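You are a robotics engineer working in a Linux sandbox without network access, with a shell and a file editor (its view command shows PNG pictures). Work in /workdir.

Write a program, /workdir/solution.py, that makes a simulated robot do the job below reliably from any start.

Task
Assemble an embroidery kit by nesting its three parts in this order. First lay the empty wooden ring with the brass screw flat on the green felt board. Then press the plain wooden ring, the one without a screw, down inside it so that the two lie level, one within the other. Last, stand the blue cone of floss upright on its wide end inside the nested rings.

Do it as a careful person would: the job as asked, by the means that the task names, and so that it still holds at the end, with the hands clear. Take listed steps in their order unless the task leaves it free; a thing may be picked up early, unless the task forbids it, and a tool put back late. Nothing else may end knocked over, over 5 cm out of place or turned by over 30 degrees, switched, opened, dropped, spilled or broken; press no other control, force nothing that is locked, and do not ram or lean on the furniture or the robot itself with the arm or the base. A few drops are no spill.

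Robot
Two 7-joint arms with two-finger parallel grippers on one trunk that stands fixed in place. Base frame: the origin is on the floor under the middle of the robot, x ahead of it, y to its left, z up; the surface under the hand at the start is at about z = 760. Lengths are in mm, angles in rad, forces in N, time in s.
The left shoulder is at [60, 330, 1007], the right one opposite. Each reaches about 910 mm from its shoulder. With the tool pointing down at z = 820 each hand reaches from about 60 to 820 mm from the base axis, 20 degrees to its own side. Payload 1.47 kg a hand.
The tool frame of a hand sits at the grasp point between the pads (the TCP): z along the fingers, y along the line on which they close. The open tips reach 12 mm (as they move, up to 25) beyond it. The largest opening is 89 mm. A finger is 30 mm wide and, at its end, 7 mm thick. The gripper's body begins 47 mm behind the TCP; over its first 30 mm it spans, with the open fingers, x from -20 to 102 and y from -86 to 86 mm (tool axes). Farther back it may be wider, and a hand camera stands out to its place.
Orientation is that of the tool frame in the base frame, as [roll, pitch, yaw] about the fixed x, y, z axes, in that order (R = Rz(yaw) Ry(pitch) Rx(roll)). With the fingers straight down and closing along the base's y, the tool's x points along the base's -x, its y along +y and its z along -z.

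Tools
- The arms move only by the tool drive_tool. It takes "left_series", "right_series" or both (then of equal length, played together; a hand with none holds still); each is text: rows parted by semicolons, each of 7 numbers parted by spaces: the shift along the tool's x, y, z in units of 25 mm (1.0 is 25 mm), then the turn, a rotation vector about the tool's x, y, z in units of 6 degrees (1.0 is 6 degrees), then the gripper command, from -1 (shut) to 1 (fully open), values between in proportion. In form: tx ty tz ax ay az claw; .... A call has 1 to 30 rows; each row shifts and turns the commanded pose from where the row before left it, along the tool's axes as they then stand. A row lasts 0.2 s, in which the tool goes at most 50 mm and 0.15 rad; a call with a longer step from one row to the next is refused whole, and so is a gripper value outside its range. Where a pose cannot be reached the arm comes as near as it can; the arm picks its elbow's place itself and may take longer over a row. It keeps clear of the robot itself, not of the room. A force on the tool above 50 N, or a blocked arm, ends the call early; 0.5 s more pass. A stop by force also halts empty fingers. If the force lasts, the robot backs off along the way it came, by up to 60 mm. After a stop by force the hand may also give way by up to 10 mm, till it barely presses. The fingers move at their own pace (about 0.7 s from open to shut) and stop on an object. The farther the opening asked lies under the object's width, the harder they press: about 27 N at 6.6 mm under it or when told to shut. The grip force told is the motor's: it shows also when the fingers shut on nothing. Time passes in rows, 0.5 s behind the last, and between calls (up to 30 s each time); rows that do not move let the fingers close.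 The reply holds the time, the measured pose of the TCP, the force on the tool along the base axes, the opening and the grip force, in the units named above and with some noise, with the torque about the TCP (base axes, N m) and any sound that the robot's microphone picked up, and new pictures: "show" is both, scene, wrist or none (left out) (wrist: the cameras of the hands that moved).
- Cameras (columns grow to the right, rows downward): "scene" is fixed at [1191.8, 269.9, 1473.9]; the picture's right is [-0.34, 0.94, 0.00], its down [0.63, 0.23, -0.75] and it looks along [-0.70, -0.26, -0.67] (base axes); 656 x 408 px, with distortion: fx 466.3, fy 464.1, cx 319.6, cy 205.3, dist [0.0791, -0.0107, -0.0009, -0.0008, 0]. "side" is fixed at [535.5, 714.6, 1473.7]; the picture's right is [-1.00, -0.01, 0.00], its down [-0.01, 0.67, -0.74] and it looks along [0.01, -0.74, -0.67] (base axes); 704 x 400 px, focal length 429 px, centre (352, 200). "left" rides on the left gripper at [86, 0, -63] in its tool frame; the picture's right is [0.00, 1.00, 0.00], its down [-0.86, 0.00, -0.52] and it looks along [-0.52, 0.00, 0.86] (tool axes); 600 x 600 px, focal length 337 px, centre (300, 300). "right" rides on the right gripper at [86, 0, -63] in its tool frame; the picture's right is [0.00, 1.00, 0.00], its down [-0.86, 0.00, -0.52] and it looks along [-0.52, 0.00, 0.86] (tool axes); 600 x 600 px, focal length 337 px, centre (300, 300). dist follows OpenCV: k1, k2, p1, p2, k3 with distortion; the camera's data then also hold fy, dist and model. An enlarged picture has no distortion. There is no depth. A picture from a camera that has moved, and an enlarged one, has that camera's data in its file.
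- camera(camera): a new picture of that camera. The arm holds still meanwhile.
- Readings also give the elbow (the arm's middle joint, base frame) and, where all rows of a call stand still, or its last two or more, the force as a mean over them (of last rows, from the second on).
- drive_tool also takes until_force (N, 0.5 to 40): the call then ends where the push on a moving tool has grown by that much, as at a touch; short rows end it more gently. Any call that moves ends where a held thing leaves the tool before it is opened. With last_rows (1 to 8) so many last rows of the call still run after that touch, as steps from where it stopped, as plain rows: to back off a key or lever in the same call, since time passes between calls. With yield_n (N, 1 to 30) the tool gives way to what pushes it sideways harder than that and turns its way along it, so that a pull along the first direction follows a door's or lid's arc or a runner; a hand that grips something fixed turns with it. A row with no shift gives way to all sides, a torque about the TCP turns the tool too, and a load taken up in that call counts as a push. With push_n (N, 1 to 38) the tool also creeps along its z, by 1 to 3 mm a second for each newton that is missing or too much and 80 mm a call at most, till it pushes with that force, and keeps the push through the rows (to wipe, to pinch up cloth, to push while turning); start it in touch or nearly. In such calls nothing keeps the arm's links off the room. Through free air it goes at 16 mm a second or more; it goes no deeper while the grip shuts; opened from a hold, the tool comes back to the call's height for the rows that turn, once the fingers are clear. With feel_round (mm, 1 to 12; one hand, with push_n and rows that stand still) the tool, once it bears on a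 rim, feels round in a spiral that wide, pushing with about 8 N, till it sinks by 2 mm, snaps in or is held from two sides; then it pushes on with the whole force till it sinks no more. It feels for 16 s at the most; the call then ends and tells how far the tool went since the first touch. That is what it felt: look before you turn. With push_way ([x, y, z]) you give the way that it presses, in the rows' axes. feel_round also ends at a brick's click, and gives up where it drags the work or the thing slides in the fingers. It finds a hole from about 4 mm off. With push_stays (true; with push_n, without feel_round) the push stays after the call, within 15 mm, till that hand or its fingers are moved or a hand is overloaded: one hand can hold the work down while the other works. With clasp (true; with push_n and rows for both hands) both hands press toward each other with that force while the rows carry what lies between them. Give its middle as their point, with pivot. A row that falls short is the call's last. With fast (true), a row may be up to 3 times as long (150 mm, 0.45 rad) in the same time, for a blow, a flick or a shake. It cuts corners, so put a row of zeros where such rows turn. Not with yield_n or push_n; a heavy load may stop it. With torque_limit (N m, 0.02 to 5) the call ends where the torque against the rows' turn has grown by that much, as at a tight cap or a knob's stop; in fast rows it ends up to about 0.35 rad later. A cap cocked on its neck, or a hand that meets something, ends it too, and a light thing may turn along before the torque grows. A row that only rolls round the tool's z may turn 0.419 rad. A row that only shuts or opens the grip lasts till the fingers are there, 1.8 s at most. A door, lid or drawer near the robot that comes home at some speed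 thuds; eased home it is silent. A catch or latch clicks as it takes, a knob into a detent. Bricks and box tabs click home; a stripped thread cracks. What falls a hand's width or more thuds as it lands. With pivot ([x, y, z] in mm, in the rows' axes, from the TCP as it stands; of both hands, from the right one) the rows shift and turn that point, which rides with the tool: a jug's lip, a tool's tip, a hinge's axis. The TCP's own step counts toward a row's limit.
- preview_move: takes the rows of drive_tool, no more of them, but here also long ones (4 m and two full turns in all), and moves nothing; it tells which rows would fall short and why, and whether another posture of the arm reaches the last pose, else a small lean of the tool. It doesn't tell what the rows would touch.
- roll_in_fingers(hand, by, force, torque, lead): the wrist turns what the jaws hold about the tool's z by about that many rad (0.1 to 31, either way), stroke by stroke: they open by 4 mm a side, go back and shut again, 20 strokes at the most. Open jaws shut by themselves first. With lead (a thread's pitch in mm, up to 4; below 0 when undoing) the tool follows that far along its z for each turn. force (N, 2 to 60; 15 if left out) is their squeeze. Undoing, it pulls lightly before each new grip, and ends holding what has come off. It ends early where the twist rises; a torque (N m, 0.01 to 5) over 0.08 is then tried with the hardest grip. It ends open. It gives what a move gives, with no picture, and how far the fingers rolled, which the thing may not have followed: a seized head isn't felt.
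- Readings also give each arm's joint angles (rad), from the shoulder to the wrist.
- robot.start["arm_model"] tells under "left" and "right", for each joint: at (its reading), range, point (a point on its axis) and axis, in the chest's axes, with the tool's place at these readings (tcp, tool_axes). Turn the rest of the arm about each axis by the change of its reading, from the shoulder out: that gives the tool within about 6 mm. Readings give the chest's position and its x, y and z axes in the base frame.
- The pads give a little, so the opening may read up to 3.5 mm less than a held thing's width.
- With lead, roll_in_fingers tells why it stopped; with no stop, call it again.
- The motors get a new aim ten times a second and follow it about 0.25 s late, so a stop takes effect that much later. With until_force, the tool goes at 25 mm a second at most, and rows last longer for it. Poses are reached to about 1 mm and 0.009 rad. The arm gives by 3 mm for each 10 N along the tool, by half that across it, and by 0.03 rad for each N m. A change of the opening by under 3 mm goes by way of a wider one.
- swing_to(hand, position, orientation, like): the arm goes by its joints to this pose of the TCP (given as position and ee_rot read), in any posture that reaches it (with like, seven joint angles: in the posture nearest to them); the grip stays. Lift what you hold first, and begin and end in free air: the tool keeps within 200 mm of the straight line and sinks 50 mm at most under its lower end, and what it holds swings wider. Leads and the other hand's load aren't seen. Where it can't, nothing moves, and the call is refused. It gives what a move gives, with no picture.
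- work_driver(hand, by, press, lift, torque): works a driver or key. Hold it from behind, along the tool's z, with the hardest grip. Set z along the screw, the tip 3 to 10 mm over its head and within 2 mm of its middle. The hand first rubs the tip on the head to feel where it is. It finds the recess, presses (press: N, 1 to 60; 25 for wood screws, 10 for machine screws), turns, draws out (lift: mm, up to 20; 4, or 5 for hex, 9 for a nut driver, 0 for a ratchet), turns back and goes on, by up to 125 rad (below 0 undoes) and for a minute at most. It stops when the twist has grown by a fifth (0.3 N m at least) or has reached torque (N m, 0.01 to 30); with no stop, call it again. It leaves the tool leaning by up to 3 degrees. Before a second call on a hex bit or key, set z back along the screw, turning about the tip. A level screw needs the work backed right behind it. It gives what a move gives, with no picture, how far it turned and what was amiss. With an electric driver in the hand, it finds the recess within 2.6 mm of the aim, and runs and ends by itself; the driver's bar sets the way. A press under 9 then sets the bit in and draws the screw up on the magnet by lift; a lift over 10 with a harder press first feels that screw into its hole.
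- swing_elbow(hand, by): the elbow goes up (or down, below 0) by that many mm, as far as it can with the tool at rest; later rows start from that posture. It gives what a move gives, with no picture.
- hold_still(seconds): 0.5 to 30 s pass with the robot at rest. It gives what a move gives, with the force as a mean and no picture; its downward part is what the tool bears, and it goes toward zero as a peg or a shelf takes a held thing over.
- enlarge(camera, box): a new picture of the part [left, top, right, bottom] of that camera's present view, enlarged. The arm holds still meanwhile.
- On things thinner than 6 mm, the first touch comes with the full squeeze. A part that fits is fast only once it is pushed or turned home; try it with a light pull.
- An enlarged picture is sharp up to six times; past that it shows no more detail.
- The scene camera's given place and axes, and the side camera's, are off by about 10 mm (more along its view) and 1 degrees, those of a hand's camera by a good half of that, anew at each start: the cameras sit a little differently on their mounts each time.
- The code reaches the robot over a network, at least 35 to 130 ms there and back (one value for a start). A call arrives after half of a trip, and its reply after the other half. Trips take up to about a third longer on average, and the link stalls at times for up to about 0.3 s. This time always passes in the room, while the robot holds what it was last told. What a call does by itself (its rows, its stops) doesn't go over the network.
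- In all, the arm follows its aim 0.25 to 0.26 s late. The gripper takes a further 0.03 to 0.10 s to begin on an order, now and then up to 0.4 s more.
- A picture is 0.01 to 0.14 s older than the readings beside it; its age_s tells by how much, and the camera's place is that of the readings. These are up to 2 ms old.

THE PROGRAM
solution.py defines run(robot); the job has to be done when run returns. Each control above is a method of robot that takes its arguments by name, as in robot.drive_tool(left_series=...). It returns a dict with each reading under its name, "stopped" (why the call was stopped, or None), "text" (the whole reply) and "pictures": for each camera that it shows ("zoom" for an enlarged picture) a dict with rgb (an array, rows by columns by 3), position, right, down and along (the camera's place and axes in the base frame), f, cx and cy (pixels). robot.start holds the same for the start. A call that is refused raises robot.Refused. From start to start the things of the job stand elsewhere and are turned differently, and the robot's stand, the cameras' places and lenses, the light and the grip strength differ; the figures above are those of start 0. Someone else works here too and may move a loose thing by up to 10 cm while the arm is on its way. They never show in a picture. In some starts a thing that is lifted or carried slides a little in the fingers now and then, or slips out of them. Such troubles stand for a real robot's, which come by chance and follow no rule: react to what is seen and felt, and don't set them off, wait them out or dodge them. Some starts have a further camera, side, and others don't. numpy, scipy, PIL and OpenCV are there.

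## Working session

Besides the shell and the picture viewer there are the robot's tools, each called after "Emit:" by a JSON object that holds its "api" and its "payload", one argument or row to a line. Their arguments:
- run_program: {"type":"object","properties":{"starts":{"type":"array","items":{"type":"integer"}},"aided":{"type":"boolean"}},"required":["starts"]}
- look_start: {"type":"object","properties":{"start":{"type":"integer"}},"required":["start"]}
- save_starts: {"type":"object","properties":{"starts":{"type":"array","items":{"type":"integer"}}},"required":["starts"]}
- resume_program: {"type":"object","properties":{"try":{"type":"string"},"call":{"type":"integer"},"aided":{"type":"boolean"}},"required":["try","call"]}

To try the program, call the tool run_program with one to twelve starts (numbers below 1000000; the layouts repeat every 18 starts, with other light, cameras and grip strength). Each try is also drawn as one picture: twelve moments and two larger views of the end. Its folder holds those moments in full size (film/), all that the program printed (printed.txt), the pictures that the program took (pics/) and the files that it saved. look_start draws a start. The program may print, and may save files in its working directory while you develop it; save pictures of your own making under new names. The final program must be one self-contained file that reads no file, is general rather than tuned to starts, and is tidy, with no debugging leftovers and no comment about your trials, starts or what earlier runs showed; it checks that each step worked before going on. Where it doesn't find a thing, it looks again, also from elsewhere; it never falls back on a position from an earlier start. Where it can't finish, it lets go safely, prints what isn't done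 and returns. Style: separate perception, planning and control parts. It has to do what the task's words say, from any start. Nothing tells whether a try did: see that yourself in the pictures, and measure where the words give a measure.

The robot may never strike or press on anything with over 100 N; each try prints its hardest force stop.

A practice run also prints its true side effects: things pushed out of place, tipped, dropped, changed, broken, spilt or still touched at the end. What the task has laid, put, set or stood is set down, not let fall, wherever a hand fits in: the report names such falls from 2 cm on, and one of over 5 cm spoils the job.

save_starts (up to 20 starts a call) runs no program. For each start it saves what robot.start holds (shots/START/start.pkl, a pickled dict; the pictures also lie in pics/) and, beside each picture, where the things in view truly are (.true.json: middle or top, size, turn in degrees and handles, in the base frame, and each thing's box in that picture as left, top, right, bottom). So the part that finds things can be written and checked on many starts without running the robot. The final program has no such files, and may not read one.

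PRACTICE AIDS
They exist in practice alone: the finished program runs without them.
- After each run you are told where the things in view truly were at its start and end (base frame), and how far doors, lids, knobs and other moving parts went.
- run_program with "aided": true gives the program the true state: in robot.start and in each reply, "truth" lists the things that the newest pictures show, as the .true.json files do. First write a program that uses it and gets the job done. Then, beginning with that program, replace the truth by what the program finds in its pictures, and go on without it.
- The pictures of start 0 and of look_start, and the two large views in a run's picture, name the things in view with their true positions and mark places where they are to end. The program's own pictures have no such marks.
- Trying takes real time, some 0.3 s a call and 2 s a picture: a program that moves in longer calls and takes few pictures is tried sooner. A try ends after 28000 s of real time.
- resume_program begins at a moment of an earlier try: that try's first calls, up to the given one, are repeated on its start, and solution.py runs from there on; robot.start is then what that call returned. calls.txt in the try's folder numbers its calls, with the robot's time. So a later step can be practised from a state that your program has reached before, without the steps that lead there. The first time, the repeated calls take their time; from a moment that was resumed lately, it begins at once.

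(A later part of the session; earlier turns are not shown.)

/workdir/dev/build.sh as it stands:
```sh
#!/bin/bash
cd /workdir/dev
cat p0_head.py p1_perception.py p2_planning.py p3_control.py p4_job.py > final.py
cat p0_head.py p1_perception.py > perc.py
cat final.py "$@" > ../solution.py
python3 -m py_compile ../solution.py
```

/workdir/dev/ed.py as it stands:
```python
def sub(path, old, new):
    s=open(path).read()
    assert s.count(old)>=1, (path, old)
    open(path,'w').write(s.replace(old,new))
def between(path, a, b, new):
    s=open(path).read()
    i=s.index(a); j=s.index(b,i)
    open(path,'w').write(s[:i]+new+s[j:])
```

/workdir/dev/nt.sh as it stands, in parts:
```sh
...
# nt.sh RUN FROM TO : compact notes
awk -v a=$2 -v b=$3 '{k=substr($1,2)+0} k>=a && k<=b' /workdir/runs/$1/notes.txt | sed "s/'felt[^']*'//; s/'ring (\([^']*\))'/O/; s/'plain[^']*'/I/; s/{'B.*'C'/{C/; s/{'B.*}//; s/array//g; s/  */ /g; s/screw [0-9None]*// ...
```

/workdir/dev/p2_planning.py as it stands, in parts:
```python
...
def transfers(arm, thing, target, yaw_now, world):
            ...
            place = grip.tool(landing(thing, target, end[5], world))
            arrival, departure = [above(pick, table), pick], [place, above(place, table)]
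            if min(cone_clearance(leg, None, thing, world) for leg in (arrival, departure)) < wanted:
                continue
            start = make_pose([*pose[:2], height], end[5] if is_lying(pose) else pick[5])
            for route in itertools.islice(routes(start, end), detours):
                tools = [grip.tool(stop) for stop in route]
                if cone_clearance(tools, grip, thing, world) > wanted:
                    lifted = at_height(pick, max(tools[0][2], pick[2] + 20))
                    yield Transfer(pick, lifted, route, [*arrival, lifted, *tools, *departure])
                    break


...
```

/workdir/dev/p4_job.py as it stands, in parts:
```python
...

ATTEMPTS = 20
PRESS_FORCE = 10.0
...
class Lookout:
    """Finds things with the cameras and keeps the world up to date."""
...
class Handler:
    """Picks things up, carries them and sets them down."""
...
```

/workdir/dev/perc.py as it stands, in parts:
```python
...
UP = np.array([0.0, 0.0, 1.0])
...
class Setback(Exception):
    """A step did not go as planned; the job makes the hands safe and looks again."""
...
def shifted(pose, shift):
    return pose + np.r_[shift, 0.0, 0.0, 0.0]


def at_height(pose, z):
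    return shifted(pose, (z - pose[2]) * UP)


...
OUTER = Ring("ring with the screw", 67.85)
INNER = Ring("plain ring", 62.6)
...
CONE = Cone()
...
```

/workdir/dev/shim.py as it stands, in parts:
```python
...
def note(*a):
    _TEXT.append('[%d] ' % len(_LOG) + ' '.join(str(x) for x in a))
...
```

```bash
cd /workdir/dev; python3 - <<'E'
from ed import *
sub('p2_planning.py',"lifted = at_height(pick, max(tools[0][2], pick[2] + 20))","lifted = shifted(pick, np.clip(tools[0][2] - pick[2], 20, 40) * UP)")
sub('p4_job.py',"ATTEMPTS = 20","ATTEMPTS = 24")
E
cat > inj_back.py <<'E'

# ---- injected put-back and hand-over (dev only) ----
_noplan = {OUTER, INNER, CONE}; _noline = {OUTER, INNER, CONE}
_plan, _line = Handler.plan, Lookout.line_up
def _plan2(self, hand, thing, target):
    if thing in _noplan: _noplan.remove(thing); note('INJECT no plan'); return None
    return _plan(self, hand, thing, target)
def _line2(self, hand, goal):
    if hand.load in _noline: _noline.remove(hand.load); raise Setback('injected goal move')
    return _line(self, hand, goal)
Handler.plan, Lookout.line_up = _plan2, _line2
ATTEMPTS = 18
E
./build.sh shim.py inj_back.py
```

```text
(no output)
```

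Emit:
{"api": "run_program", "payload": {
  "starts": [10,13],
  "aided": true
}}

```text
start 10: the program ran to its end; ended at 492 s after 270 calls; force stops 0; side effects: none; picture: runs/015_start10/film.png
truly, at the start (base frame, mm): outer hoop ring middle [488.0, 293.0, 765.0], turned -150.0 degrees; felt bead board middle [480.0, -29.0, 764.0], turned 5.0 degrees; inner hoop ring middle [530.0, -353.0, 765.0], turned 10.0 degrees; outer ring top [516.0, 315.0, 760.0], turned -150.0 degrees; floss cone middle [632.0, 430.0, 808.0], turned -52.0 degrees; outer ring half middle [553.0, 337.0, 765.0], turned to 0.0 degrees (shut 0.0, open 3.0); outer ring screw middle [548.0, 247.0, 765.0], turned to 0.0 degrees (shut 0.0, open 2880.0); linen cloth middle [786.0, 184.0, 764.0]
truly, at the end (base frame, mm): outer hoop ring middle [479.0, -150.0, 773.0], turned -142.0 degrees; felt bead board middle [503.0, -125.0, 764.0], turned 6.0 degrees; inner hoop ring middle [502.0, -125.0, 773.0], turned 15.0 degrees; outer ring top [503.0, -125.0, 768.0], turned -142.0 degrees; floss cone middle [503.0, -126.0, 816.0], turned -51.0 degrees; winder crank middle [684.0, -630.0, 823.0], turned to 0.0 degrees (shut 0.0, open 360.0)
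truly, parts that move: outer ring half turns from 0 (shut) to 3 (open) degrees: 0 at the start, 0 to 0 on the way, 0 at the end; outer ring screw turns from 0 (shut) to 2880 (open) degrees: 0 at the start, 0 to 0 on the way, 0 at the end; winder crank turns from 0 (shut) to 360 (open) degrees: 0 at the start, 0 to 0 on the way, 0 at the end; practice hoop screw turns from -360 (shut) to 0 (open) degrees: 0 at the start, 0 to 0 on the way, 0 at the end; hoop thumb screw turns from -360 (shut) to 360 (open) degrees: -0 at the start, -0 to -0 on the way, -0 at the end; winder chuck turns from 0 (shut) to 360 (open) degrees: 0 at the start, 0 to 0 on the way, 0 at the end
Setback: injected goal move
Setback: injected goal move
Setback: injected goal move
The kit is assembled.

start 13: the program ran to its end; ended at 552 s after 339 calls; force stops 0; side effects: none; picture: runs/015_start13/film.png
truly, at the start (base frame, mm): outer hoop ring middle [577.0, 394.0, 765.0], turned 66.0 degrees; felt bead board middle [523.0, 87.0, 764.0], turned 50.0 degrees; inner hoop ring middle [496.0, -158.0, 765.0], turned -34.0 degrees; outer ring top [567.0, 360.0, 760.0], turned 66.0 degrees; floss cone middle [774.0, 432.0, 808.0], turned -31.0 degrees; outer ring screw middle [502.0, 397.0, 765.0], turned to 0.0 degrees (shut 0.0, open 2880.0); outer ring half middle [549.0, 320.0, 765.0], turned to 0.0 degrees (shut 0.0, open 3.0)
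truly, at the end (base frame, mm): outer hoop ring middle [514.0, 6.0, 773.0], turned 40.0 degrees; felt bead board middle [523.0, 87.0, 764.0], turned 50.0 degrees; inner hoop ring middle [490.0, -21.0, 772.0], turned -41.0 degrees; outer ring top [491.0, -20.0, 766.0], turned 40.0 degrees; floss cone middle [477.0, -54.0, 808.0], turned -53.0 degrees
truly, parts that move: outer ring screw turns from 0 (shut) to 2880 (open) degrees: 0 at the start, 0 to 0 on the way, 0 at the end; outer ring half turns from 0 (shut) to 3 (open) degrees: 0 at the start, 0 to 0 on the way, 0 at the end; hoop thumb screw turns from -360 (shut) to 360 (open) degrees: -0 at the start, -0 to -0 on the way, -0 at the end; practice hoop screw turns from -360 (shut) to 0 (open) degrees: 0 at the start, 0 to 0 on the way, 0 at the end; winder chuck turns from 0 (shut) to 360 (open) degrees: 0 at the start, 0 to 0 on the way, 0 at the end
Setback: the ring with the screw has left the fingers
Setback: injected goal move
Setback: injected goal move
Setback: injected goal move
Setback: the ring with the screw cannot be brought to its place
Setback: the ring with the screw cannot be brought to its place
Setback: the ring with the screw cannot be brought to its place
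Setback: the ring with the screw cannot be brought to its place
Setback: the ring with the screw cannot be brought to its place
Setback: the ring with the screw cannot be brought to its place
Setback: the ring with the screw cannot be brought to its place
Setback: the ring with the screw cannot be brought to its place
Setback: the ring with the screw cannot be brought to its place
Not done: lay the ring with the screw on the board; put the plain ring inside it; press the plain ring level; stand the cone inside the rings
```

```bash
cd /workdir; awk '{k=substr($1,2)+0} k>=195 && k<=275' runs/015_start13/notes.txt | sed "s/'felt[^']*'//; s/'B': [^]]*\], //; s/array//g; s/  */ /g; s/; the commanded.*//" | cut -c1-240 | head -30; grep -h "plan " runs/015_start10/notes.txt | sed "s/array//g; s/  */ /g" | cut -c1-150
```

```text
[196] plan left blue cone (([774.77, 432.69, 823.9 , 0. , -0.45, -0.41]), 2, ([480. , -44. , 823.9 , -0. , -0.45, -0.81]))
[200] lower left False [774.7 434.2 824.6] tips 812.0
[201] open_to left 40.7
[203] check_grip (774.6 434.3 794.0 s0.001) off [-28.87 1.08 -59.51] axis [ 0.43 -0. 0.9 ] gap 40.7
[208] lower left True [479.7 -45.8 824.9] tips 801.2
[213] survey blue [, 'blue (480.1 -45.2 759.9 s0.000)', 'ring (523.1 88.0 774.1 s0.004)', 'plain(522.1 88.1 774.3 s0.004)'] screw 132 {'I': [521, 87, 773], 'O': [522, 87, 768], 'C': [480, -46, 808]}
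[214] plan left blue cone (([480.12, -45.18, 823.9 , 0. , -0.3 , -0.87]), 2, ([523.08, 88.03, 831.9 , -0. , -0.3 , -0.96]))
[218] lower left False [480.5 -43.8 825.3] tips 812.7
[219] open_to left 40.1
[221] check_grip (481.3 -42.1 792.8 s0.000) off [-19.33 0.93 -64.28] axis [0.29 0. 0.96] gap 40.1
[223] Setback: injected goal move
[225] check_grip (522.0 87.8 810.9 s0.003) off [-19.33 0.93 -64.28] axis [0.29 0. 0.96] gap 35.8
[229] lower left True [479.8 -45.4 855.8] tips 831.7
[234] survey felt [, 'blue (480.8 -45.0 788.7 s0.001)'] screw 132 {'I': [490, -21, 772, 2], 'O': [491, -20, 766], 'C': [477, -54, 808]}
[240] survey ring [, 'blue (476.9 -53.3 759.9 s0.000)', 'ring (490.7 -19.9 774.4 s0.065)', 'plain(488.8 -18.7 775.4 s0.012)'] screw 126 {'I': [490, -21, 772, 2], 'O': [491, -20, 766], 'C': [477, -54, 808]}
[240] plan left ring with the screw None
[243] plan left ring with the screw None
[243] plan left ring with the screw None
[243] plan left ring with the screw None
[243] plan left ring with the screw None
[243] plan left ring with the screw None
[243] Setback: the ring with the screw cannot be brought to its place
[246] survey felt [, 'blue (476.9 -53.3 759.9 s0.000)', 'ring (490.7 -19.9 774.4 s0.065)', 'plain(488.8 -18.7 775.4 s0.012)'] screw 126 {'I': [490, -21, 772, 2], 'O': [491, -20, 766], 'C': [477, -54, 808]}
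[249] survey ring [, 'blue (477.3 -53.4 759.9 s0.000)', 'ring (492.3 -19.8 772.8 s0.000)', 'plain(487.1 -19.6 778.1 s0.102)'] screw 128 {'I': [490, -21, 772, 2], 'O': [491, -20, 766], 'C': [477, -54, 808]}
[249] plan left ring with the screw None
[252] plan left ring with the screw None
[252] plan left ring with the screw None
[252] plan left ring with the screw None
[252] plan left ring with the screw None
[252] plan left ring with the screw None
[54] plan left ring with the screw (([447.92, 309.65, 787.83, 0. , 0. , 1.66]), 2, ([404.82, 58.45, 787.25, -0. , 0. , 1.71]))
[73] plan right ring with the screw (([403.58, 61.47, 788.38, 0. , 0. , -1.5 ]), 2, ([ 434.75, -133.58, 795.25, 0. , -0. , -1.44]))
[98] plan right ring with the screw (([403.09, 62.83, 788.56, 0. , 0. , -1.5 ]), 2, ([ 434.6 , -133.9 , 795.25, 0. , -0. , -1.44]))
[123] plan right plain ring (([ 466.91, -355.73, 791.38, 0. , 0. , -1.53]), 2, ([401.54, 55.49, 790.25, 0. , -0. , -1.5 ]))
[141] plan right plain ring (([399.67, 55.47, 791.34, 0. , 0. , -1.5 ]), 2, ([ 439.37, -133.31, 798.25, 0. , 0. , -1.44]))
[167] plan right plain ring (([398.99, 56.86, 791.53, 0. , 0. , -1.49]), 2, ([ 439.49, -133.26, 798.25, 0. , -0. , -1.44]))
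[210] plan left blue cone (([631.98, 430.08, 823.9 , 0. , -0.3 , 1.59]), 2, ([432. , 20. , 823.9 , -0. , -0.3 , 1.58]))
[228] plan right blue cone (([430.46, 20.09, 823.9 , 0. , -0.3 , -1.46]), 2, ([ 502.66, -124.41, 831.9 , -0. , -0.3 , -1.44]))
[252] plan right blue cone (([430.59, 19.82, 823.9 , 0. , -0.3 , -1.46]), 2, ([ 502.56, -124.58, 831.9 , -0. , -0.3 , -1.44]))
```

View /workdir/runs/015_start13/film.png

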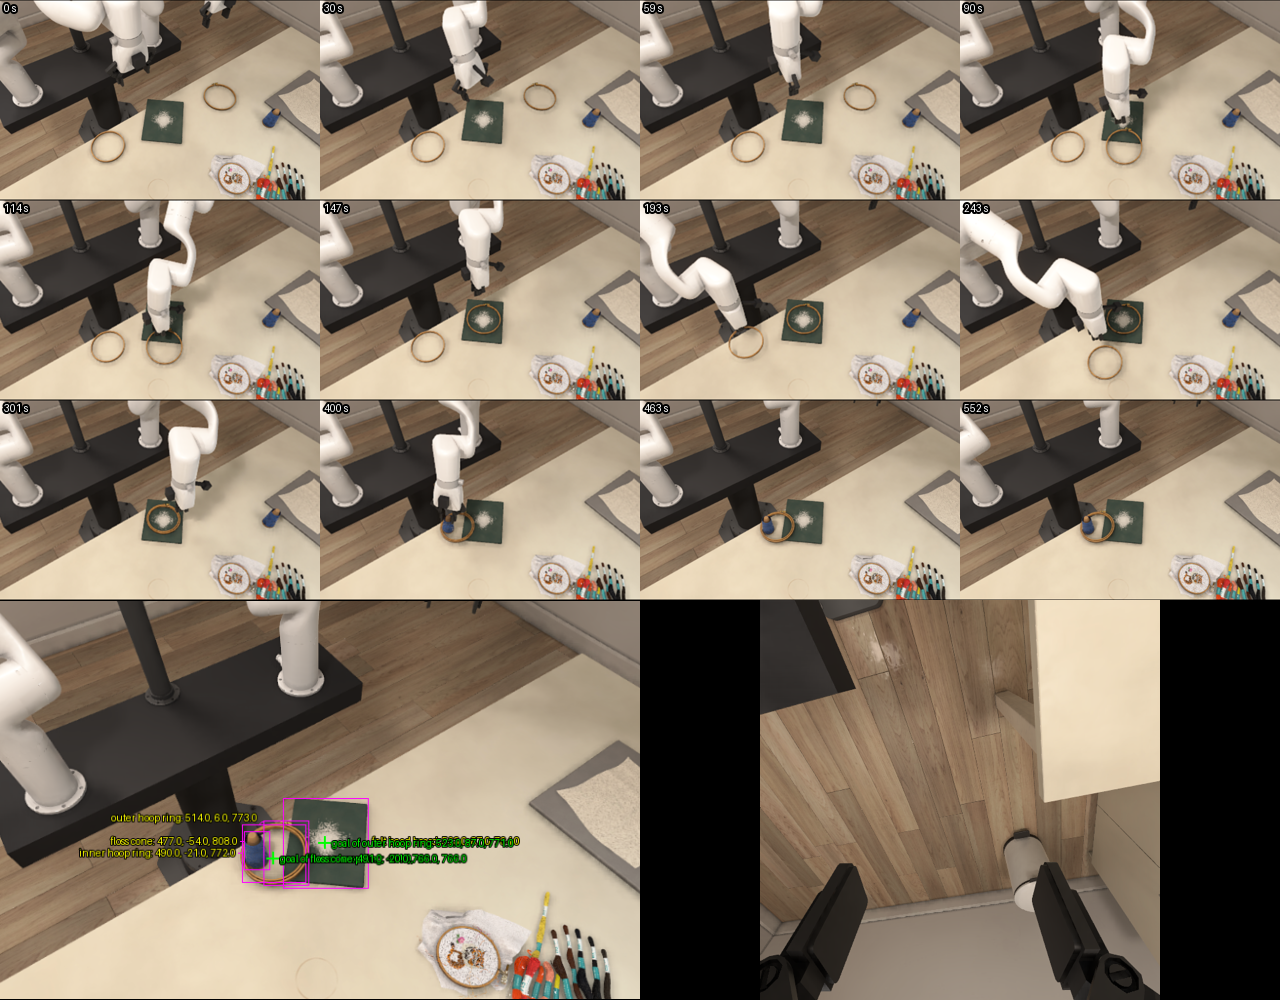

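```bash
cd /workdir/dev; ls; wc -l p*.py; cat build.sh; cat p0_head.py p1_perception.py
```

```text
bak1
base.py
build.sh
colstat.py
e1.py
e2.py
ed.py
final.py
fit0.py
inj_back.py
inj_cone.py
inj_ring.py
nt.sh
p0_head.py
p1_perception.py
p2_planning.py
p3_control.py
p4_job.py
perc.py
sheet.py
shim.py
t_blue.py
t_cal.py
t_cone.py
t_conefit.py
t_cones.py
t_dbg.py
t_dims.py
t_held.py
t_hue.py
t_joint.py
t_reach.py
t_spot.py
t_survey.py
t_track.py
   243 p0_head.py
   473 p1_perception.py
   271 p2_planning.py
   145 p3_control.py
   390 p4_job.py
   716 perc.py
  2238 total
#!/bin/bash
cd /workdir/dev
cat p0_head.py p1_perception.py p2_planning.py p3_control.py p4_job.py > final.py
cat p0_head.py p1_perception.py > perc.py
cat final.py "$@" > ../solution.py
python3 -m py_compile ../solution.py
"""Assemble an embroidery kit: screw ring on the board, plain ring in it, cone in both.

The file has four parts: perception (pictures to poses), planning (poses to tool paths),
control (tool paths to robot calls) and the job that ties them together.

Lengths are in mm and angles in rad, in the base frame. A pose is the vector
[x, y, z, lean_x, lean_y, yaw]: a lean about a level axis, followed by a turn about the
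vertical. With no lean a ring or the board lies flat, the cone stands and a tool points down.
"""
import itertools
from dataclasses import dataclass, field, replace

import cv2
import numpy as np
from scipy.ndimage import map_coordinates, uniform_filter1d
from scipy.optimize import least_squares
from scipy.spatial.transform import Rotation

# ======================================================================================
# Geometry and the parts of the kit
# ======================================================================================

UP = np.array([0.0, 0.0, 1.0])
FINGERS_DOWN = np.diag([-1.0, 1.0, -1.0])
TABLE_GUESS = 760.0
FULL_OPENING = 89.0


class Setback(Exception):
    """A step did not go as planned; the job makes the hands safe and looks again."""


def make_pose(position, yaw=0.0, lean=(0.0, 0.0)):
    return np.array([*position, *lean, yaw], float)


def shifted(pose, shift):
    return pose + np.r_[shift, 0.0, 0.0, 0.0]


def at_height(pose, z):
    return shifted(pose, (z - pose[2]) * UP)


def heading(angle):
    """Level unit vector(s) at the given angle(s)."""
    return np.stack([np.cos(angle), np.sin(angle), np.zeros_like(angle)], axis=-1)


def bearing(vector):
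    return np.arctan2(vector[1], vector[0])


def wrap(angle):
    return (angle + np.pi) % (2 * np.pi) - np.pi


def apart(a, b):
    """Level distance between two places."""
    return float(np.hypot(a[0] - b[0], a[1] - b[1]))


def rotation(vector):
    return cv2.Rodrigues(np.asarray(vector, float))[0]


def axes_of(pose):
    return rotation(pose[5] * UP) @ rotation([pose[3], pose[4], 0.0])


def tool_axes(pose):
    return axes_of(pose) @ FINGERS_DOWN


def slant(pose):
    return float(np.hypot(pose[3], pose[4]))


def lean_towards(direction):
    """The lean that takes the vertical into the given direction."""
    angle = np.arctan2(np.hypot(direction[0], direction[1]), direction[2])
    return angle * heading(bearing(direction) + np.pi / 2)[:2]


def pose_from(position, axes, near_yaw=0.0):
    """The pose with these axes whose yaw lies within half a turn of near_yaw."""
    lean = np.r_[lean_towards(axes[:, 2]), 0.0]
    yaw = near_yaw + wrap(bearing((rotation(-lean) @ axes)[:, 0]) - near_yaw)
    return make_pose(position, yaw, (rotation(-yaw * UP) @ lean)[:2])


def tip_reach(opening):
    """How far the fingertips reach beyond the TCP at this opening."""
    return float(np.interp(opening, [0, 8, 24, 44, 66, 89], [24.4, 25.0, 25.2, 23.4, 19.5, 12.4]))


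@dataclass(frozen=True)
class Ring:
    """A wooden ring. Its pose is that of its middle; its radius goes to the middle of the wall."""
    name: str
    radius: float
    cue = "wood"
    half_wall = 2.0
    half_height = 5.0
    rounding = 1.0
    angles = np.linspace(0, 2 * np.pi, 144, endpoint=False)

    def circle(self, pose, angles=angles, extra=0.0):
        return pose[:3] + (self.radius + extra) * heading(angles) @ axes_of(pose).T

    def outline(self, pose, eye):
        """Points, tangents and outward directions of the outer, then the inner silhouette."""
        axes = axes_of(pose)
        radial = np.tile(heading(self.angles), (2, 1))
        side = np.repeat([1.0, -1.0], len(self.angles))
        sight = (eye - pose[:3]) @ axes - self.radius * radial
        normal = np.c_[sight[:, 2], -(sight * radial).sum(1)]
        normal *= (side / np.linalg.norm(normal, axis=1))[:, None]
        corner = np.array([self.half_wall, self.half_height]) - self.rounding
        edge = corner * np.sign(normal) + self.rounding * normal
        points = radial * (self.radius + edge[:, :1]) + edge[:, 1:] * UP
        outward = radial * normal[:, :1] + normal[:, 1:] * UP
        return pose[:3] + points @ axes.T, np.cross(UP, radial) @ axes.T, outward @ axes.T

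    def pieces(self, pose):
        """Corner points of convex pieces that together enclose the ring."""
        angles = np.linspace(0, 2 * np.pi, 49)
        rise = (self.half_height + 0.6) * axes_of(pose)[:, 2]
        rims = np.array([self.circle(pose, angles, a * (self.half_wall + 0.6)) + b * rise
                         for a in (1, -1) for b in (1, -1)])
        return [rims[:, k:k + 2].reshape(-1, 3) for k in range(len(angles) - 1)]


class Board:
    """The felt board. Its pose is that of the middle of its underside."""
    name = "felt board"
    cue = "felt"
    half_size = np.array([79.9, 99.9])
    thickness = 8.0
    edge_height = 5.8                       # the felt drops a little towards the edge

    def outline(self, pose, eye):
        """Points, tangents and outward directions of the silhouette."""
        axes = axes_of(pose)
        outward = np.repeat(heading(np.arange(4) * np.pi / 2), 40, axis=0)
        along = np.cross(UP, outward)
        spread = np.tile(np.linspace(-0.92, 0.92, 40), 4)[:, None]
        points = (outward + spread * along) * np.r_[self.half_size, 0.0]
        flank_hidden = (((eye - pose[:3]) @ axes - points) * outward).sum(1) < 0
        points[flank_hidden, 2] = self.edge_height
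        return pose[:3] + points @ axes.T, along @ axes.T, outward @ axes.T

    def margin(self, pose, points):
        """How far inside the board's edge the points lie."""
        local = ((points - pose[:3]) @ axes_of(pose))[..., :2]
        return (self.half_size - np.abs(local)).min(axis=-1)


class Cone:
    """The cone of floss. Its pose is that of the middle of its wide end."""
    name = "blue cone"
    radius = 24.0
    height = 96.0
    floss = ((8.5, 23.3), (84.0, 15.8))     # height and radius of the winding's two ends
    lying_lean = np.pi / 2 + 0.1
    footprint = (radius + 3) * heading(np.linspace(0, 2 * np.pi, 24))

    def winding(self, pose, eye):
        """The two rims of the winding, and the parts of them that the eye is sure to see."""
        axes = axes_of(pose)
        angles = np.linspace(-np.pi, np.pi, 37)
        rim = heading(bearing((eye - pose[:3]) @ axes) + angles)
        low, top = (pose[:3] + (radius * rim + height * UP) @ axes.T for height, radius in self.floss)
        return np.vstack([low, top]), np.vstack([low[np.abs(angles) < 1.6], top[np.abs(angles) < 0.9]])

    def pieces(self, pose):
        """Corner points of one convex piece that encloses the cone."""
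        rim = heading(np.linspace(0, 2 * np.pi, 18))
        points = np.vstack([(self.radius + 2) * rim, 17 * rim + (self.height + 2) * UP])
        return [pose[:3] + points @ axes_of(pose).T]

    def along(self, pose, height):
        """Point(s) of the axis at this height over the wide end."""
        return pose[:3] + np.multiply.outer(height, axes_of(pose)[:, 2])


OUTER = Ring("ring with the screw", 67.85)
INNER = Ring("plain ring", 62.6)
BOARD = Board()
CONE = Cone()


@dataclass
class World:
    """What this run's pictures have shown so far."""
    table: float = TABLE_GUESS
    poses: dict = field(default_factory=dict)
    screw: float = None                     # bearing of the screw from its ring's middle
    misses: list = field(default_factory=list)      # tool poses at which a grip failed

    @property
    def felt(self):
        return self.table + BOARD.thickness

    @property
    def rim(self):
        """Height of the top of a ring that lies on the board."""
        return self.felt + 2 * Ring.half_height

    def updated(self, poses):
        return replace(self, poses={**self.poses, **poses})

    def others(self, thing):
        """The poses of the rings and the cone, leaving one thing out."""
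        return {other: pose for other, pose in self.poses.items() if other not in (thing, BOARD)}

    def ground(self, points):
        """Height of the table or the board under the points."""
        if BOARD not in self.poses:
            return np.full(np.shape(points)[:-1], self.table)
        return np.where(BOARD.margin(self.poses[BOARD], points) > 0, self.felt, self.table)

    def laid_flat(self, ring, place):
        """The pose of a ring that lies flat at this place."""
        pose = make_pose(place[:3])
        return at_height(pose, self.ground(ring.circle(pose)).max() + ring.half_height)

    def settled(self, ring, pose):
        """A ring's measured pose, set flat on the ground if that is how it lies."""
        flat = self.laid_flat(ring, pose)
        return flat if slant(pose) < 0.03 and abs(pose[2] - flat[2]) < 4 else pose

    def surface(self, points, without):
        """Height of the ground or the rings' walls at the points, leaving one thing out."""
        height = self.ground(points)
        for ring in (OUTER, INNER):
            if ring is not without and ring in self.poses:
                pose = self.poses[ring]
                off_wall = np.abs(np.linalg.norm((points - pose[:3])[..., :2], axis=-1) - ring.radius)
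                height = np.where(off_wall < 4, np.maximum(height, pose[2] + ring.half_height), height)
        return height


# ======================================================================================
# Perception
# ======================================================================================

MAP_CORNER = np.array([240.0, -780.0])      # the part of the table that is searched
MAP_SIZE = np.array([800.0, 1560.0])
MOUNT_SPREAD = np.array([7.0, 7.0, 9.0, 0.012, 0.012, 0.012])
NEARBY = 190.0                              # farther from the camera's aim, things are not measured

# How far a fit may move each entry of a ring's pose, and of the cone's.
FLAT = [20, 20, 2.5, 0.012, 0.012, 0]
LOOSE = [20, 20, 12, 0.25, 0.25, 0]
UPRIGHT = [80, 80, 0, 0, 0, 0]
LEANING = [80, 80, 12, 0.5, 0.5, 0]
LYING = [80, 80, 14, 0, 0.35, 2]


def ramp(value, low, high):
    return np.clip((value - low) / (high - low), 0, 1).astype(np.float32)


def map_points(cell, height):
    """The points of the table map, indexed by x, then y."""
    x, y = (MAP_CORNER[k] + np.arange(0, MAP_SIZE[k], cell) for k in (0, 1))
    return np.stack(np.broadcast_arrays(x[:, None], y[None, :], height), axis=-1)


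def correlate(image, kernel):
    return cv2.filter2D(image.astype(np.float32), -1, kernel.astype(np.float32),
                        borderType=cv2.BORDER_CONSTANT)


class Lens:
    """Where a picture was taken from. A mount is a shift and a turn in the camera's own axes."""

    def __init__(self, picture, mount=np.zeros(6)):
        self.picture = picture
        given = np.array([picture["right"], picture["down"], picture["along"]])
        self.eye = np.asarray(picture["position"], float) + mount[:3] @ given
        self.axes = rotation(mount[3:]) @ given
        self.focal = np.array([picture["f"], picture.get("fy", picture["f"])])
        self.centre = np.array([picture["cx"], picture["cy"]]) - 0.5
        self.dist = picture.get("dist")

    def project(self, points):
        local = (points - self.eye) @ self.axes.T
        flat = np.clip(local[..., :2] / np.maximum(local[..., 2:], 1.0), -20, 20)
        if self.dist is not None:
            k1, k2, p1, p2, k3 = self.dist
            x, y = flat[..., 0], flat[..., 1]
            r2 = np.minimum(x * x + y * y, 1.5)
            tangential = np.stack([2 * p1 * x * y + p2 * (r2 + 2 * x * x),
                                   2 * p2 * x * y + p1 * (r2 + 2 * y * y)], axis=-1)
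            flat = flat * (1 + r2 * (k1 + r2 * (k2 + r2 * k3)))[..., None] + tangential
        return flat * self.focal + self.centre

    def ray_at(self, pixel, height):
        """The point at this height that a pixel shows, leaving distortion aside."""
        ray = np.r_[(pixel - self.centre) / self.focal, 1.0] @ self.axes
        return self.eye + ray * (height - self.eye[2]) / min(ray[2], -1e-3)


def table_colour(picture):
    """The colour of the bare table in this camera, against which all colours are judged."""
    rgb = picture["rgb"]
    points = map_points(8.0, TABLE_GUESS)[22:60, 35:-35].reshape(-1, 3)
    pixels = np.round(Lens(picture).project(points)).astype(int)
    pixels = pixels[((pixels >= 0) & (pixels < rgb.shape[1::-1])).all(axis=1)]
    colours = rgb[pixels[:, 1], pixels[:, 0]] if len(pixels) > 200 else rgb.reshape(-1, 3)
    brightness = colours.sum(axis=1)
    return np.median(colours[brightness >= np.median(brightness)], axis=0)


class View(Lens):
    """A picture, with how wooden, felt-green and blue each pixel is, and which pixels are hidden."""

    def __init__(self, picture, white, mount=np.zeros(6)):
        super().__init__(picture, mount)
        self.colour = (picture["rgb"] / white).astype(np.float32)
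        red, blue, lit = self.hues(0.6)
        self.cues = {
            "wood": ramp(red, 0.09, 0.19) * ramp(-blue, 0.08, 0.20),
            "tinge": ramp(red - blue, 0.10, 0.35) * ramp(red, 0.0, 0.08),
            "felt": ramp(-red, 0.06, 0.14) * ramp(-blue, -0.25, -0.15),
            "bare": ramp(-np.hypot(red, blue), -0.11, -0.07) * ramp(lit, 0.45, 0.6),
        }
        red, blue, lit = self.hues(1.3)     # the floss is finely striped
        self.cues["blue"] = ramp(blue + 0.3 * red, 0.12, 0.18) * ramp(-red, 0.0, 0.06) * ramp(lit, 0.06, 0.12)
        self.hidden = np.zeros(red.shape, np.uint8)
        self.hidden[[0, -1], :] = self.hidden[:, [0, -1]] = 1

    def hues(self, blur):
        """How much redder and bluer than green each pixel is, and how bright."""
        colour = cv2.GaussianBlur(self.colour, (0, 0), blur)
        logs = np.log(colour + 0.02)
        return logs[..., 0] - logs[..., 1], logs[..., 2] - logs[..., 1], colour.max(axis=2)

    def sample(self, image, pixels):
        return map_coordinates(image, [pixels[..., 1], pixels[..., 0]], order=1,
                               mode="nearest", output=np.float32)

    def read(self, cue, points, hidden=None):
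        """A cue at these points, and whether each of them is in sight."""
        pixels = self.project(points)
        seen = self.sample(self.hidden if hidden is None else hidden, pixels) == 0
< truncated lines 398-468 >
...], window) for k in range(3)], axis=-1)
    colours -= colours[:, -1:]
    mix = np.clip((colours * colours[:, :1]).sum(-1) / ((colours[:, :1] ** 2).sum(-1) + 1e-9), 0, 1)
    offsets = rough - 2 + 0.125 * (mix[:, 1:] + mix[:, :-1]).sum(axis=1)

    in_sight = np.all([view.sample(hidden, start + step * normals) == 0 for step in (-2, 0, 2)], axis=0)
    found = in_sight & (drop.max(axis=1) > 0.5) & (view.sample(hidden, window).max(axis=1) == 0)
    pixels = start + offsets[:, None] * normals
    return Edges(np.flatnonzero(found), pixels[found], normals[found], int(in_sight.sum()))


def fit_edges(view, shape, guess, limits, reaches=(10, 6, 3), hidden=None):
    """Move a shape onto its edges, changing each entry of its pose by no more than its limit."""
    hidden = view.hidden if hidden is None else hidden
    limits, change = np.asarray(limits, float), np.zeros(6)
    for reach in reaches:
        edges = trace(view, shape, guess + change * limits, reach, hidden)
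        change = least_squares(
            lambda c: np.r_[edges.misfit(view, shape, guess + np.tanh(c) * limits), 2 * c],
            np.arctanh(np.clip(change, -0.9, 0.9)), loss="soft_l1" if reach > 8 else "cauchy",
            f_scale=max(0.6, reach / 6), max_nfev=20).x
        change = np.tanh(change)
    pose = guess + change * limits
    return Fit(pose, edges, int((np.abs(edges.misfit(view, shape, pose)) < 1.2).sum()))


def peaks(score, cell, height, least, count):
    """The best places of a map of scores, well apart from each other."""
    score, found = score.copy(), []
    while len(found) < count and score.max() > least:
        i, j = np.unravel_index(score.argmax(), score.shape)
        found.append((float(score[i, j]), np.r_[MAP_CORNER + cell * np.array([i, j]), height]))
        cv2.circle(score, (int(j), int(i)), int(12 / cell), 0, -1)
    return found


def spot_board(view, table):
    """Score and rough pose of the likeliest board in a picture, or None."""
    cell = 4.0
    felt, seen = view.read("felt", map_points(cell, table + BOARD.thickness))
    evidence = 2 * felt - seen
    span = np.arange(-40, 41) * cell
    offsets = np.stack(np.broadcast_arrays(span[:, None], span[None, :], 0.0), axis=-1)
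    found = []
    for yaw in np.arange(0, np.pi, np.pi / 30):
        margin = BOARD.margin(make_pose(np.zeros(3), yaw), offsets)
        body = (margin > 0) & (np.linalg.norm(offsets, axis=-1) > 45)
        border = (margin <= 0) & (margin > -16)
        score = correlate(evidence, body) + correlate(np.minimum(-evidence, 0.3), border)
        found += [(value, make_pose(place, yaw))
                  for value, place in peaks(score / body.sum(), cell, table, 0.25, 1)]
    return max(found, key=lambda item: item[0], default=None)


def find_board(view, table, known=None, hidden=None, calibrated=True):
    """The board's fit, at its known pose if it is still there, or None."""
    limits = [40, 40, 2.5, 0.012, 0.012, 0.3] if calibrated else [40, 40, 30, 0.05, 0.05, 0.3]
    if known is not None:
        fit = fit_edges(view, BOARD, at_height(make_pose(known[:3], known[5]), table), limits, hidden=hidden)
        if fit.holds(30, 0.7):
            return fit
    likeliest = spot_board(view, table)
    fit = likeliest and fit_edges(view, BOARD, likeliest[1], limits, (20, 10, 5, 3), hidden)
    return fit if fit and fit.holds(30, 0.55) else None


def solve_mount(sightings, table):
    """A hand camera's true mount from its views of the board.

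    Returns the mount, the board's pose and the typical misfit of the worst view in pixels.
    """
    def misfits(values):
        result = []
        for view, fit in sightings:
            yaw = values[8] + np.pi * np.round((fit.pose[5] - values[8]) / np.pi)
            result.append(fit.edges.misfit(Lens(view.picture, values[:6]), BOARD,
                                           make_pose([*values[6:8], table], yaw)))
        return result

    values = np.r_[np.zeros(6), sightings[-1][1].pose[[0, 1, 5]]]
    for loss in ("soft_l1", "cauchy"):
        values = least_squares(lambda v: np.concatenate([*misfits(v), v[:6] / MOUNT_SPREAD]), values,
                               loss=loss, f_scale=0.6, x_scale=np.r_[MOUNT_SPREAD, 10, 10, 0.02]).x
    return (values[:6], make_pose([*values[6:8], table], values[8]),
            max(np.median(np.abs(m)) for m in misfits(values)))


def spot_rings(view, ring, height, hidden=None, count=4):
    """Scores and rough places of empty rings of about this size at this height."""
    cell = 2.0
    wood, seen = view.read("tinge", map_points(cell, height), hidden)
    span = np.arange(-45, 46) * cell
    off_wall = np.abs(np.hypot(span[:, None], span[None, :]) - ring.radius)
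    wall, beside = off_wall < 2, (off_wall > 11) & (off_wall < 16)
    score = (correlate(wood, wall) / np.maximum(correlate(seen, wall), 0.55 * wall.sum())
             - correlate(wood, beside) / np.maximum(correlate(seen, beside), 0.3 * beside.sum()))
    return peaks(score, cell, height, 0.25, count)


def could_rest(ring, pose, world):
    """Whether a ring in this pose touches something and sinks into nothing."""
    underside = ring.circle(pose) - ring.half_height * UP
    return ((underside[:, 2] - world.ground(underside)).min() > -3.5
            and (underside[:, 2] - world.surface(underside, without=ring)).min() < 3.5)


def find_ring(view, ring, world, hidden, near, guesses=()):
    """The best fit of this ring where it rests near a place, or None.

    A ring of another size fits only at a height at which nothing could rest, which rules it out.
    """
    options = []
    places = [*guesses, *(place for _, place in spot_rings(view, ring, world.table + 10, hidden))]
    for place in (place for place in places if apart(place, near) < NEARBY):
        fit = fit_edges(view, ring, world.laid_flat(ring, place), FLAT, hidden=hidden)
        if fit.holds(55, 0.35):
            options.append((fit.share + 0.08, fit))
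        if fit.share < 0.85:
            fit = fit_edges(view, ring, at_height(make_pose(place[:3]), world.ground(place[:3]) + 10),
                            LOOSE, hidden=hidden)
            if fit.holds(55, 0.6) and could_rest(ring, fit.pose, world):
                options.append((fit.share, fit))
    return max(options, key=lambda option: option[0], default=(0, None))[1]


def find_rings(view, world, hidden, near):
    """The poses of the rings near a place, be they apart, nested or one on the other."""
    outer = find_ring(view, OUTER, world, hidden, near, [world.poses[OUTER]] if OUTER in world.poses else [])
    if outer is None:
        inner = find_ring(view, INNER, world, hidden, near)
    else:
        scene = world.updated({OUTER: outer.pose})
        inner = find_ring(view, INNER, scene, hidden | view.hiding({OUTER: outer.pose}), near, [outer.pose])
        if inner and apart(inner.pose, outer.pose) < OUTER.radius + INNER.radius:
            outer = find_ring(view, OUTER, world, hidden | view.hiding({INNER: inner.pose}), near, [outer.pose])
    return {ring: fit.pose for ring, fit in ((OUTER, outer), (INNER, inner)) if fit and fit.share > 0.55}


def ring_shows_at(view, ring, pose, hidden):
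    """Whether there is wood at most of the places in sight where the ring should be."""
    wood, seen = view.read("wood", ring.circle(pose), hidden)
    return wood.sum() >= 0.5 * seen.sum()


def find_screw(view, world):
    """Bearing of the brass screw that sticks out of its ring, or None."""
    angles = np.radians(np.arange(0, 360, 2))
    outside = np.array([OUTER.circle(world.poses[OUTER], angles, extra) for extra in (5.5, 7.0, 8.5)])
    pixels = view.project(outside)
    colour = np.stack([view.sample(view.colour[..., k], pixels) for k in range(3)], axis=-1) + 0.02
    brass = ramp(np.log(colour[..., 1] / colour[..., 2]), 0.15, 0.35)
    brass *= view.sample(view.hiding(world.others(None)), pixels) == 0
    profile = uniform_filter1d(brass.mean(axis=0), 9, mode="wrap")
    return float(angles[profile.argmax()]) if profile.max() > 0.12 else None


def fit_held_ring(view, ring, guess, grip_point, hidden):
    """The pose of a ring in the fingers, allowing for its having slid or swung there, or None."""
    fit = fit_edges(view, ring, guess, LOOSE, (8, 5, 3), hidden)
    if fit.share < 0.7:
        axes, trials = axes_of(guess), []
        swings = np.linspace(-0.5, 0.5, 21)
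        for about_x, about_y, sink in itertools.product(swings, swings, (-3.0, 0.0, 3.0)):
            swing = rotation([about_x, about_y, 0.0])
            middle = grip_point + swing @ (guess[:3] - grip_point) + sink * UP
            pose = make_pose(middle, 0.0, lean_towards(swing @ axes[:, 2]))
            wood, seen = view.read("wood", ring.circle(pose), hidden)
            trials.append((wood.sum() / max(seen.sum(), 50), pose))
        again = fit_edges(view, ring, max(trials, key=lambda trial: trial[0])[1], LOOSE,
                          (16, 10, 5, 3), hidden)
        fit = max(fit, again, key=lambda option: option.share)
    return fit.pose if fit.holds(45, 0.5) else None


class BlueBlob:
    """A blue patch, described by how far it extends in each direction of the picture."""
    directions = heading(np.linspace(0, 2 * np.pi, 36, endpoint=False))[:, :2]

    def __init__(self, view, pixels):
        self.view, self.middle = view, pixels.mean(axis=0)
        hull = cv2.convexHull(pixels.astype(np.int32))[:, 0].astype(float)
        extents = hull @ self.directions.T
        self.extents = extents.max(axis=0) + 0.5
        self.size = np.sqrt(len(pixels))
        self.free = view.sample(cv2.dilate(view.hidden, np.ones((7, 7))), hull[extents.argmax(axis=0)]) == 0

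    def misfit(self, pose):
        """Misfit of the cone at this pose, in hundredths of the patch's size.

        The patch spans at least the winding's near side and at most the whole of it.
        """
        most, least = ((self.view.project(points) @ self.directions.T).max(axis=0) - self.extents
                       for points in CONE.winding(pose, self.view.eye))
        return (np.minimum(most, 0) + np.maximum(least, 0) * self.free) * 100 / self.size

    def fit(self, pose_at, freedoms):
        """The typical misfit and the best pose; pose_at takes one value of about 1 per freedom."""
        result = least_squares(lambda c: np.r_[self.misfit(pose_at(c)), 2 * c], np.zeros(freedoms),
                               loss="soft_l1", f_scale=2.0, max_nfev=40)
        return float(np.sqrt(2 * result.cost / len(self.directions))), pose_at(result.x)

    def fit_standing(self, ground, limits):
        guess = at_height(make_pose(self.view.ray_at(self.middle, ground + 40)), ground)
        return self.fit(lambda c: guess + np.tanh(c) * limits, 6)

    def fit_lying(self, ground, yaw):
        middle = self.view.ray_at(self.middle, ground + CONE.radius)
        guess = make_pose(middle - 40 * heading(yaw), yaw, (0.0, CONE.lying_lean))
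        return self.fit(lambda c: guess + np.tanh(c) * LYING, 6)


def blue_blobs(view, count=4):
    """The largest blue patches. Pieces that lie close together count as one."""
    mask = ((view.cues["blue"] > 0.5) & (view.hidden == 0)).astype(np.uint8)
    mask = cv2.morphologyEx(mask, cv2.MORPH_OPEN, np.ones((3, 3)))
    labels = cv2.connectedComponents(cv2.morphologyEx(mask, cv2.MORPH_CLOSE, np.ones((5, 5))))[1] * mask
    areas = np.bincount(labels.ravel())[1:]
    return [BlueBlob(view, np.argwhere(labels == k + 1)[:, ::-1])
            for k in np.argsort(-areas)[:count] if areas[k] > 80]


def find_cone(view, world, tolerance=4.0):
    """Misfit and pose of the cone, be it upright, leaning on an edge or lying; or None."""
    found = []
    for blob in blue_blobs(view):
        middle = view.ray_at(blob.middle, world.table + 40)
        if blob.free.mean() < 0.6 or np.any(np.abs(middle[:2] - MAP_CORNER - MAP_SIZE / 2) > MAP_SIZE / 2):
            continue
        ground = float(world.ground(middle))
        found.append(blob.fit_standing(ground, UPRIGHT))
        if found[-1][0] > 1.5 and blob.free.all():
            fits = [blob.fit_lying(ground, yaw) for yaw in np.arange(6) * np.pi / 3]
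            leaning = blob.fit_standing(ground, LEANING)
            if np.ptp(world.surface(leaning[1][:3] + CONE.footprint, without=CONE)) > 3:
                fits.append(leaning)
            found += [(misfit + 0.7, pose) for misfit, pose in fits]
    best = min(found, key=lambda item: item[0], default=None)
    return best if best and best[0] < tolerance else None


def fit_held_cone(view, guess, tool):
    """The pose of the cone in the fingers: the guess, unless it is clearly seen to have slid or swung."""
    axes = axes_of(tool)

    def pose_at(change):
        swing = rotation(0.05 * change[3] * axes[:, 1])
        place = tool[:3] + swing @ (guess - tool)[:3] + axes @ (change[:3] * [4, 3, 5])
        return make_pose(place, 0.0, lean_towards(swing @ axes_of(guess)[:, 2]))

    fits = [blob.fit(pose_at, 4) for blob in blue_blobs(view, count=2)]
    misfit, pose = min(fits, key=lambda item: item[0], default=(np.inf, None))
    return pose if misfit < 1.0 else guess


def find_all(view, world, place):
    """The poses of the kit's parts that a calibrated view shows near a place."""
    found = {}
    board = find_board(view, world.table, world.poses.get(BOARD))
    if board:
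        found[BOARD] = at_height(make_pose(board.pose[:3], board.pose[5]), world.table)
    cone = find_cone(view, world.updated(found))
    if cone:
        found[CONE] = cone[1]
    world = world.updated(found)
    hidden = view.hiding({CONE: world.poses[CONE]} if CONE in world.poses else {})
    found.update(find_rings(view, world, hidden, place))
    return {thing: pose for thing, pose in found.items() if apart(pose, place) < NEARBY}


def spot(thing, views, world):
    """Rough poses of a thing from distant or uncalibrated views, the likeliest first."""
    votes = []
    for view in views:
        if thing is BOARD:
            votes += filter(None, [spot_board(view, world.table)])
        elif thing is CONE:
            found = find_cone(view, world, tolerance=9.0)
            votes += [(1 / (1 + found[0]), found[1])] if found else []
        else:
            votes += [(score ** 2, make_pose(place))
                      for score, place in spot_rings(view, thing, world.table + 7)]
    places = []
    while votes:
        backing = [sum(score for score, other in votes if apart(pose, other) < 45) + own
                   for own, pose in votes]
        places.append(votes[int(np.argmax(backing))][1])
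        votes = [vote for vote in votes if apart(vote[1], places[-1]) >= 45]
    return places


def free_places(view, table, radius):
    """Places with bare table all round them in this view."""
    cell = 8.0
    points = map_points(cell, table)
    bare = (view.read("bare", points)[0] > 0.5).astype(np.uint8)
    return points[cv2.distanceTransform(bare, cv2.DIST_L2, 5) * cell > radius]
```

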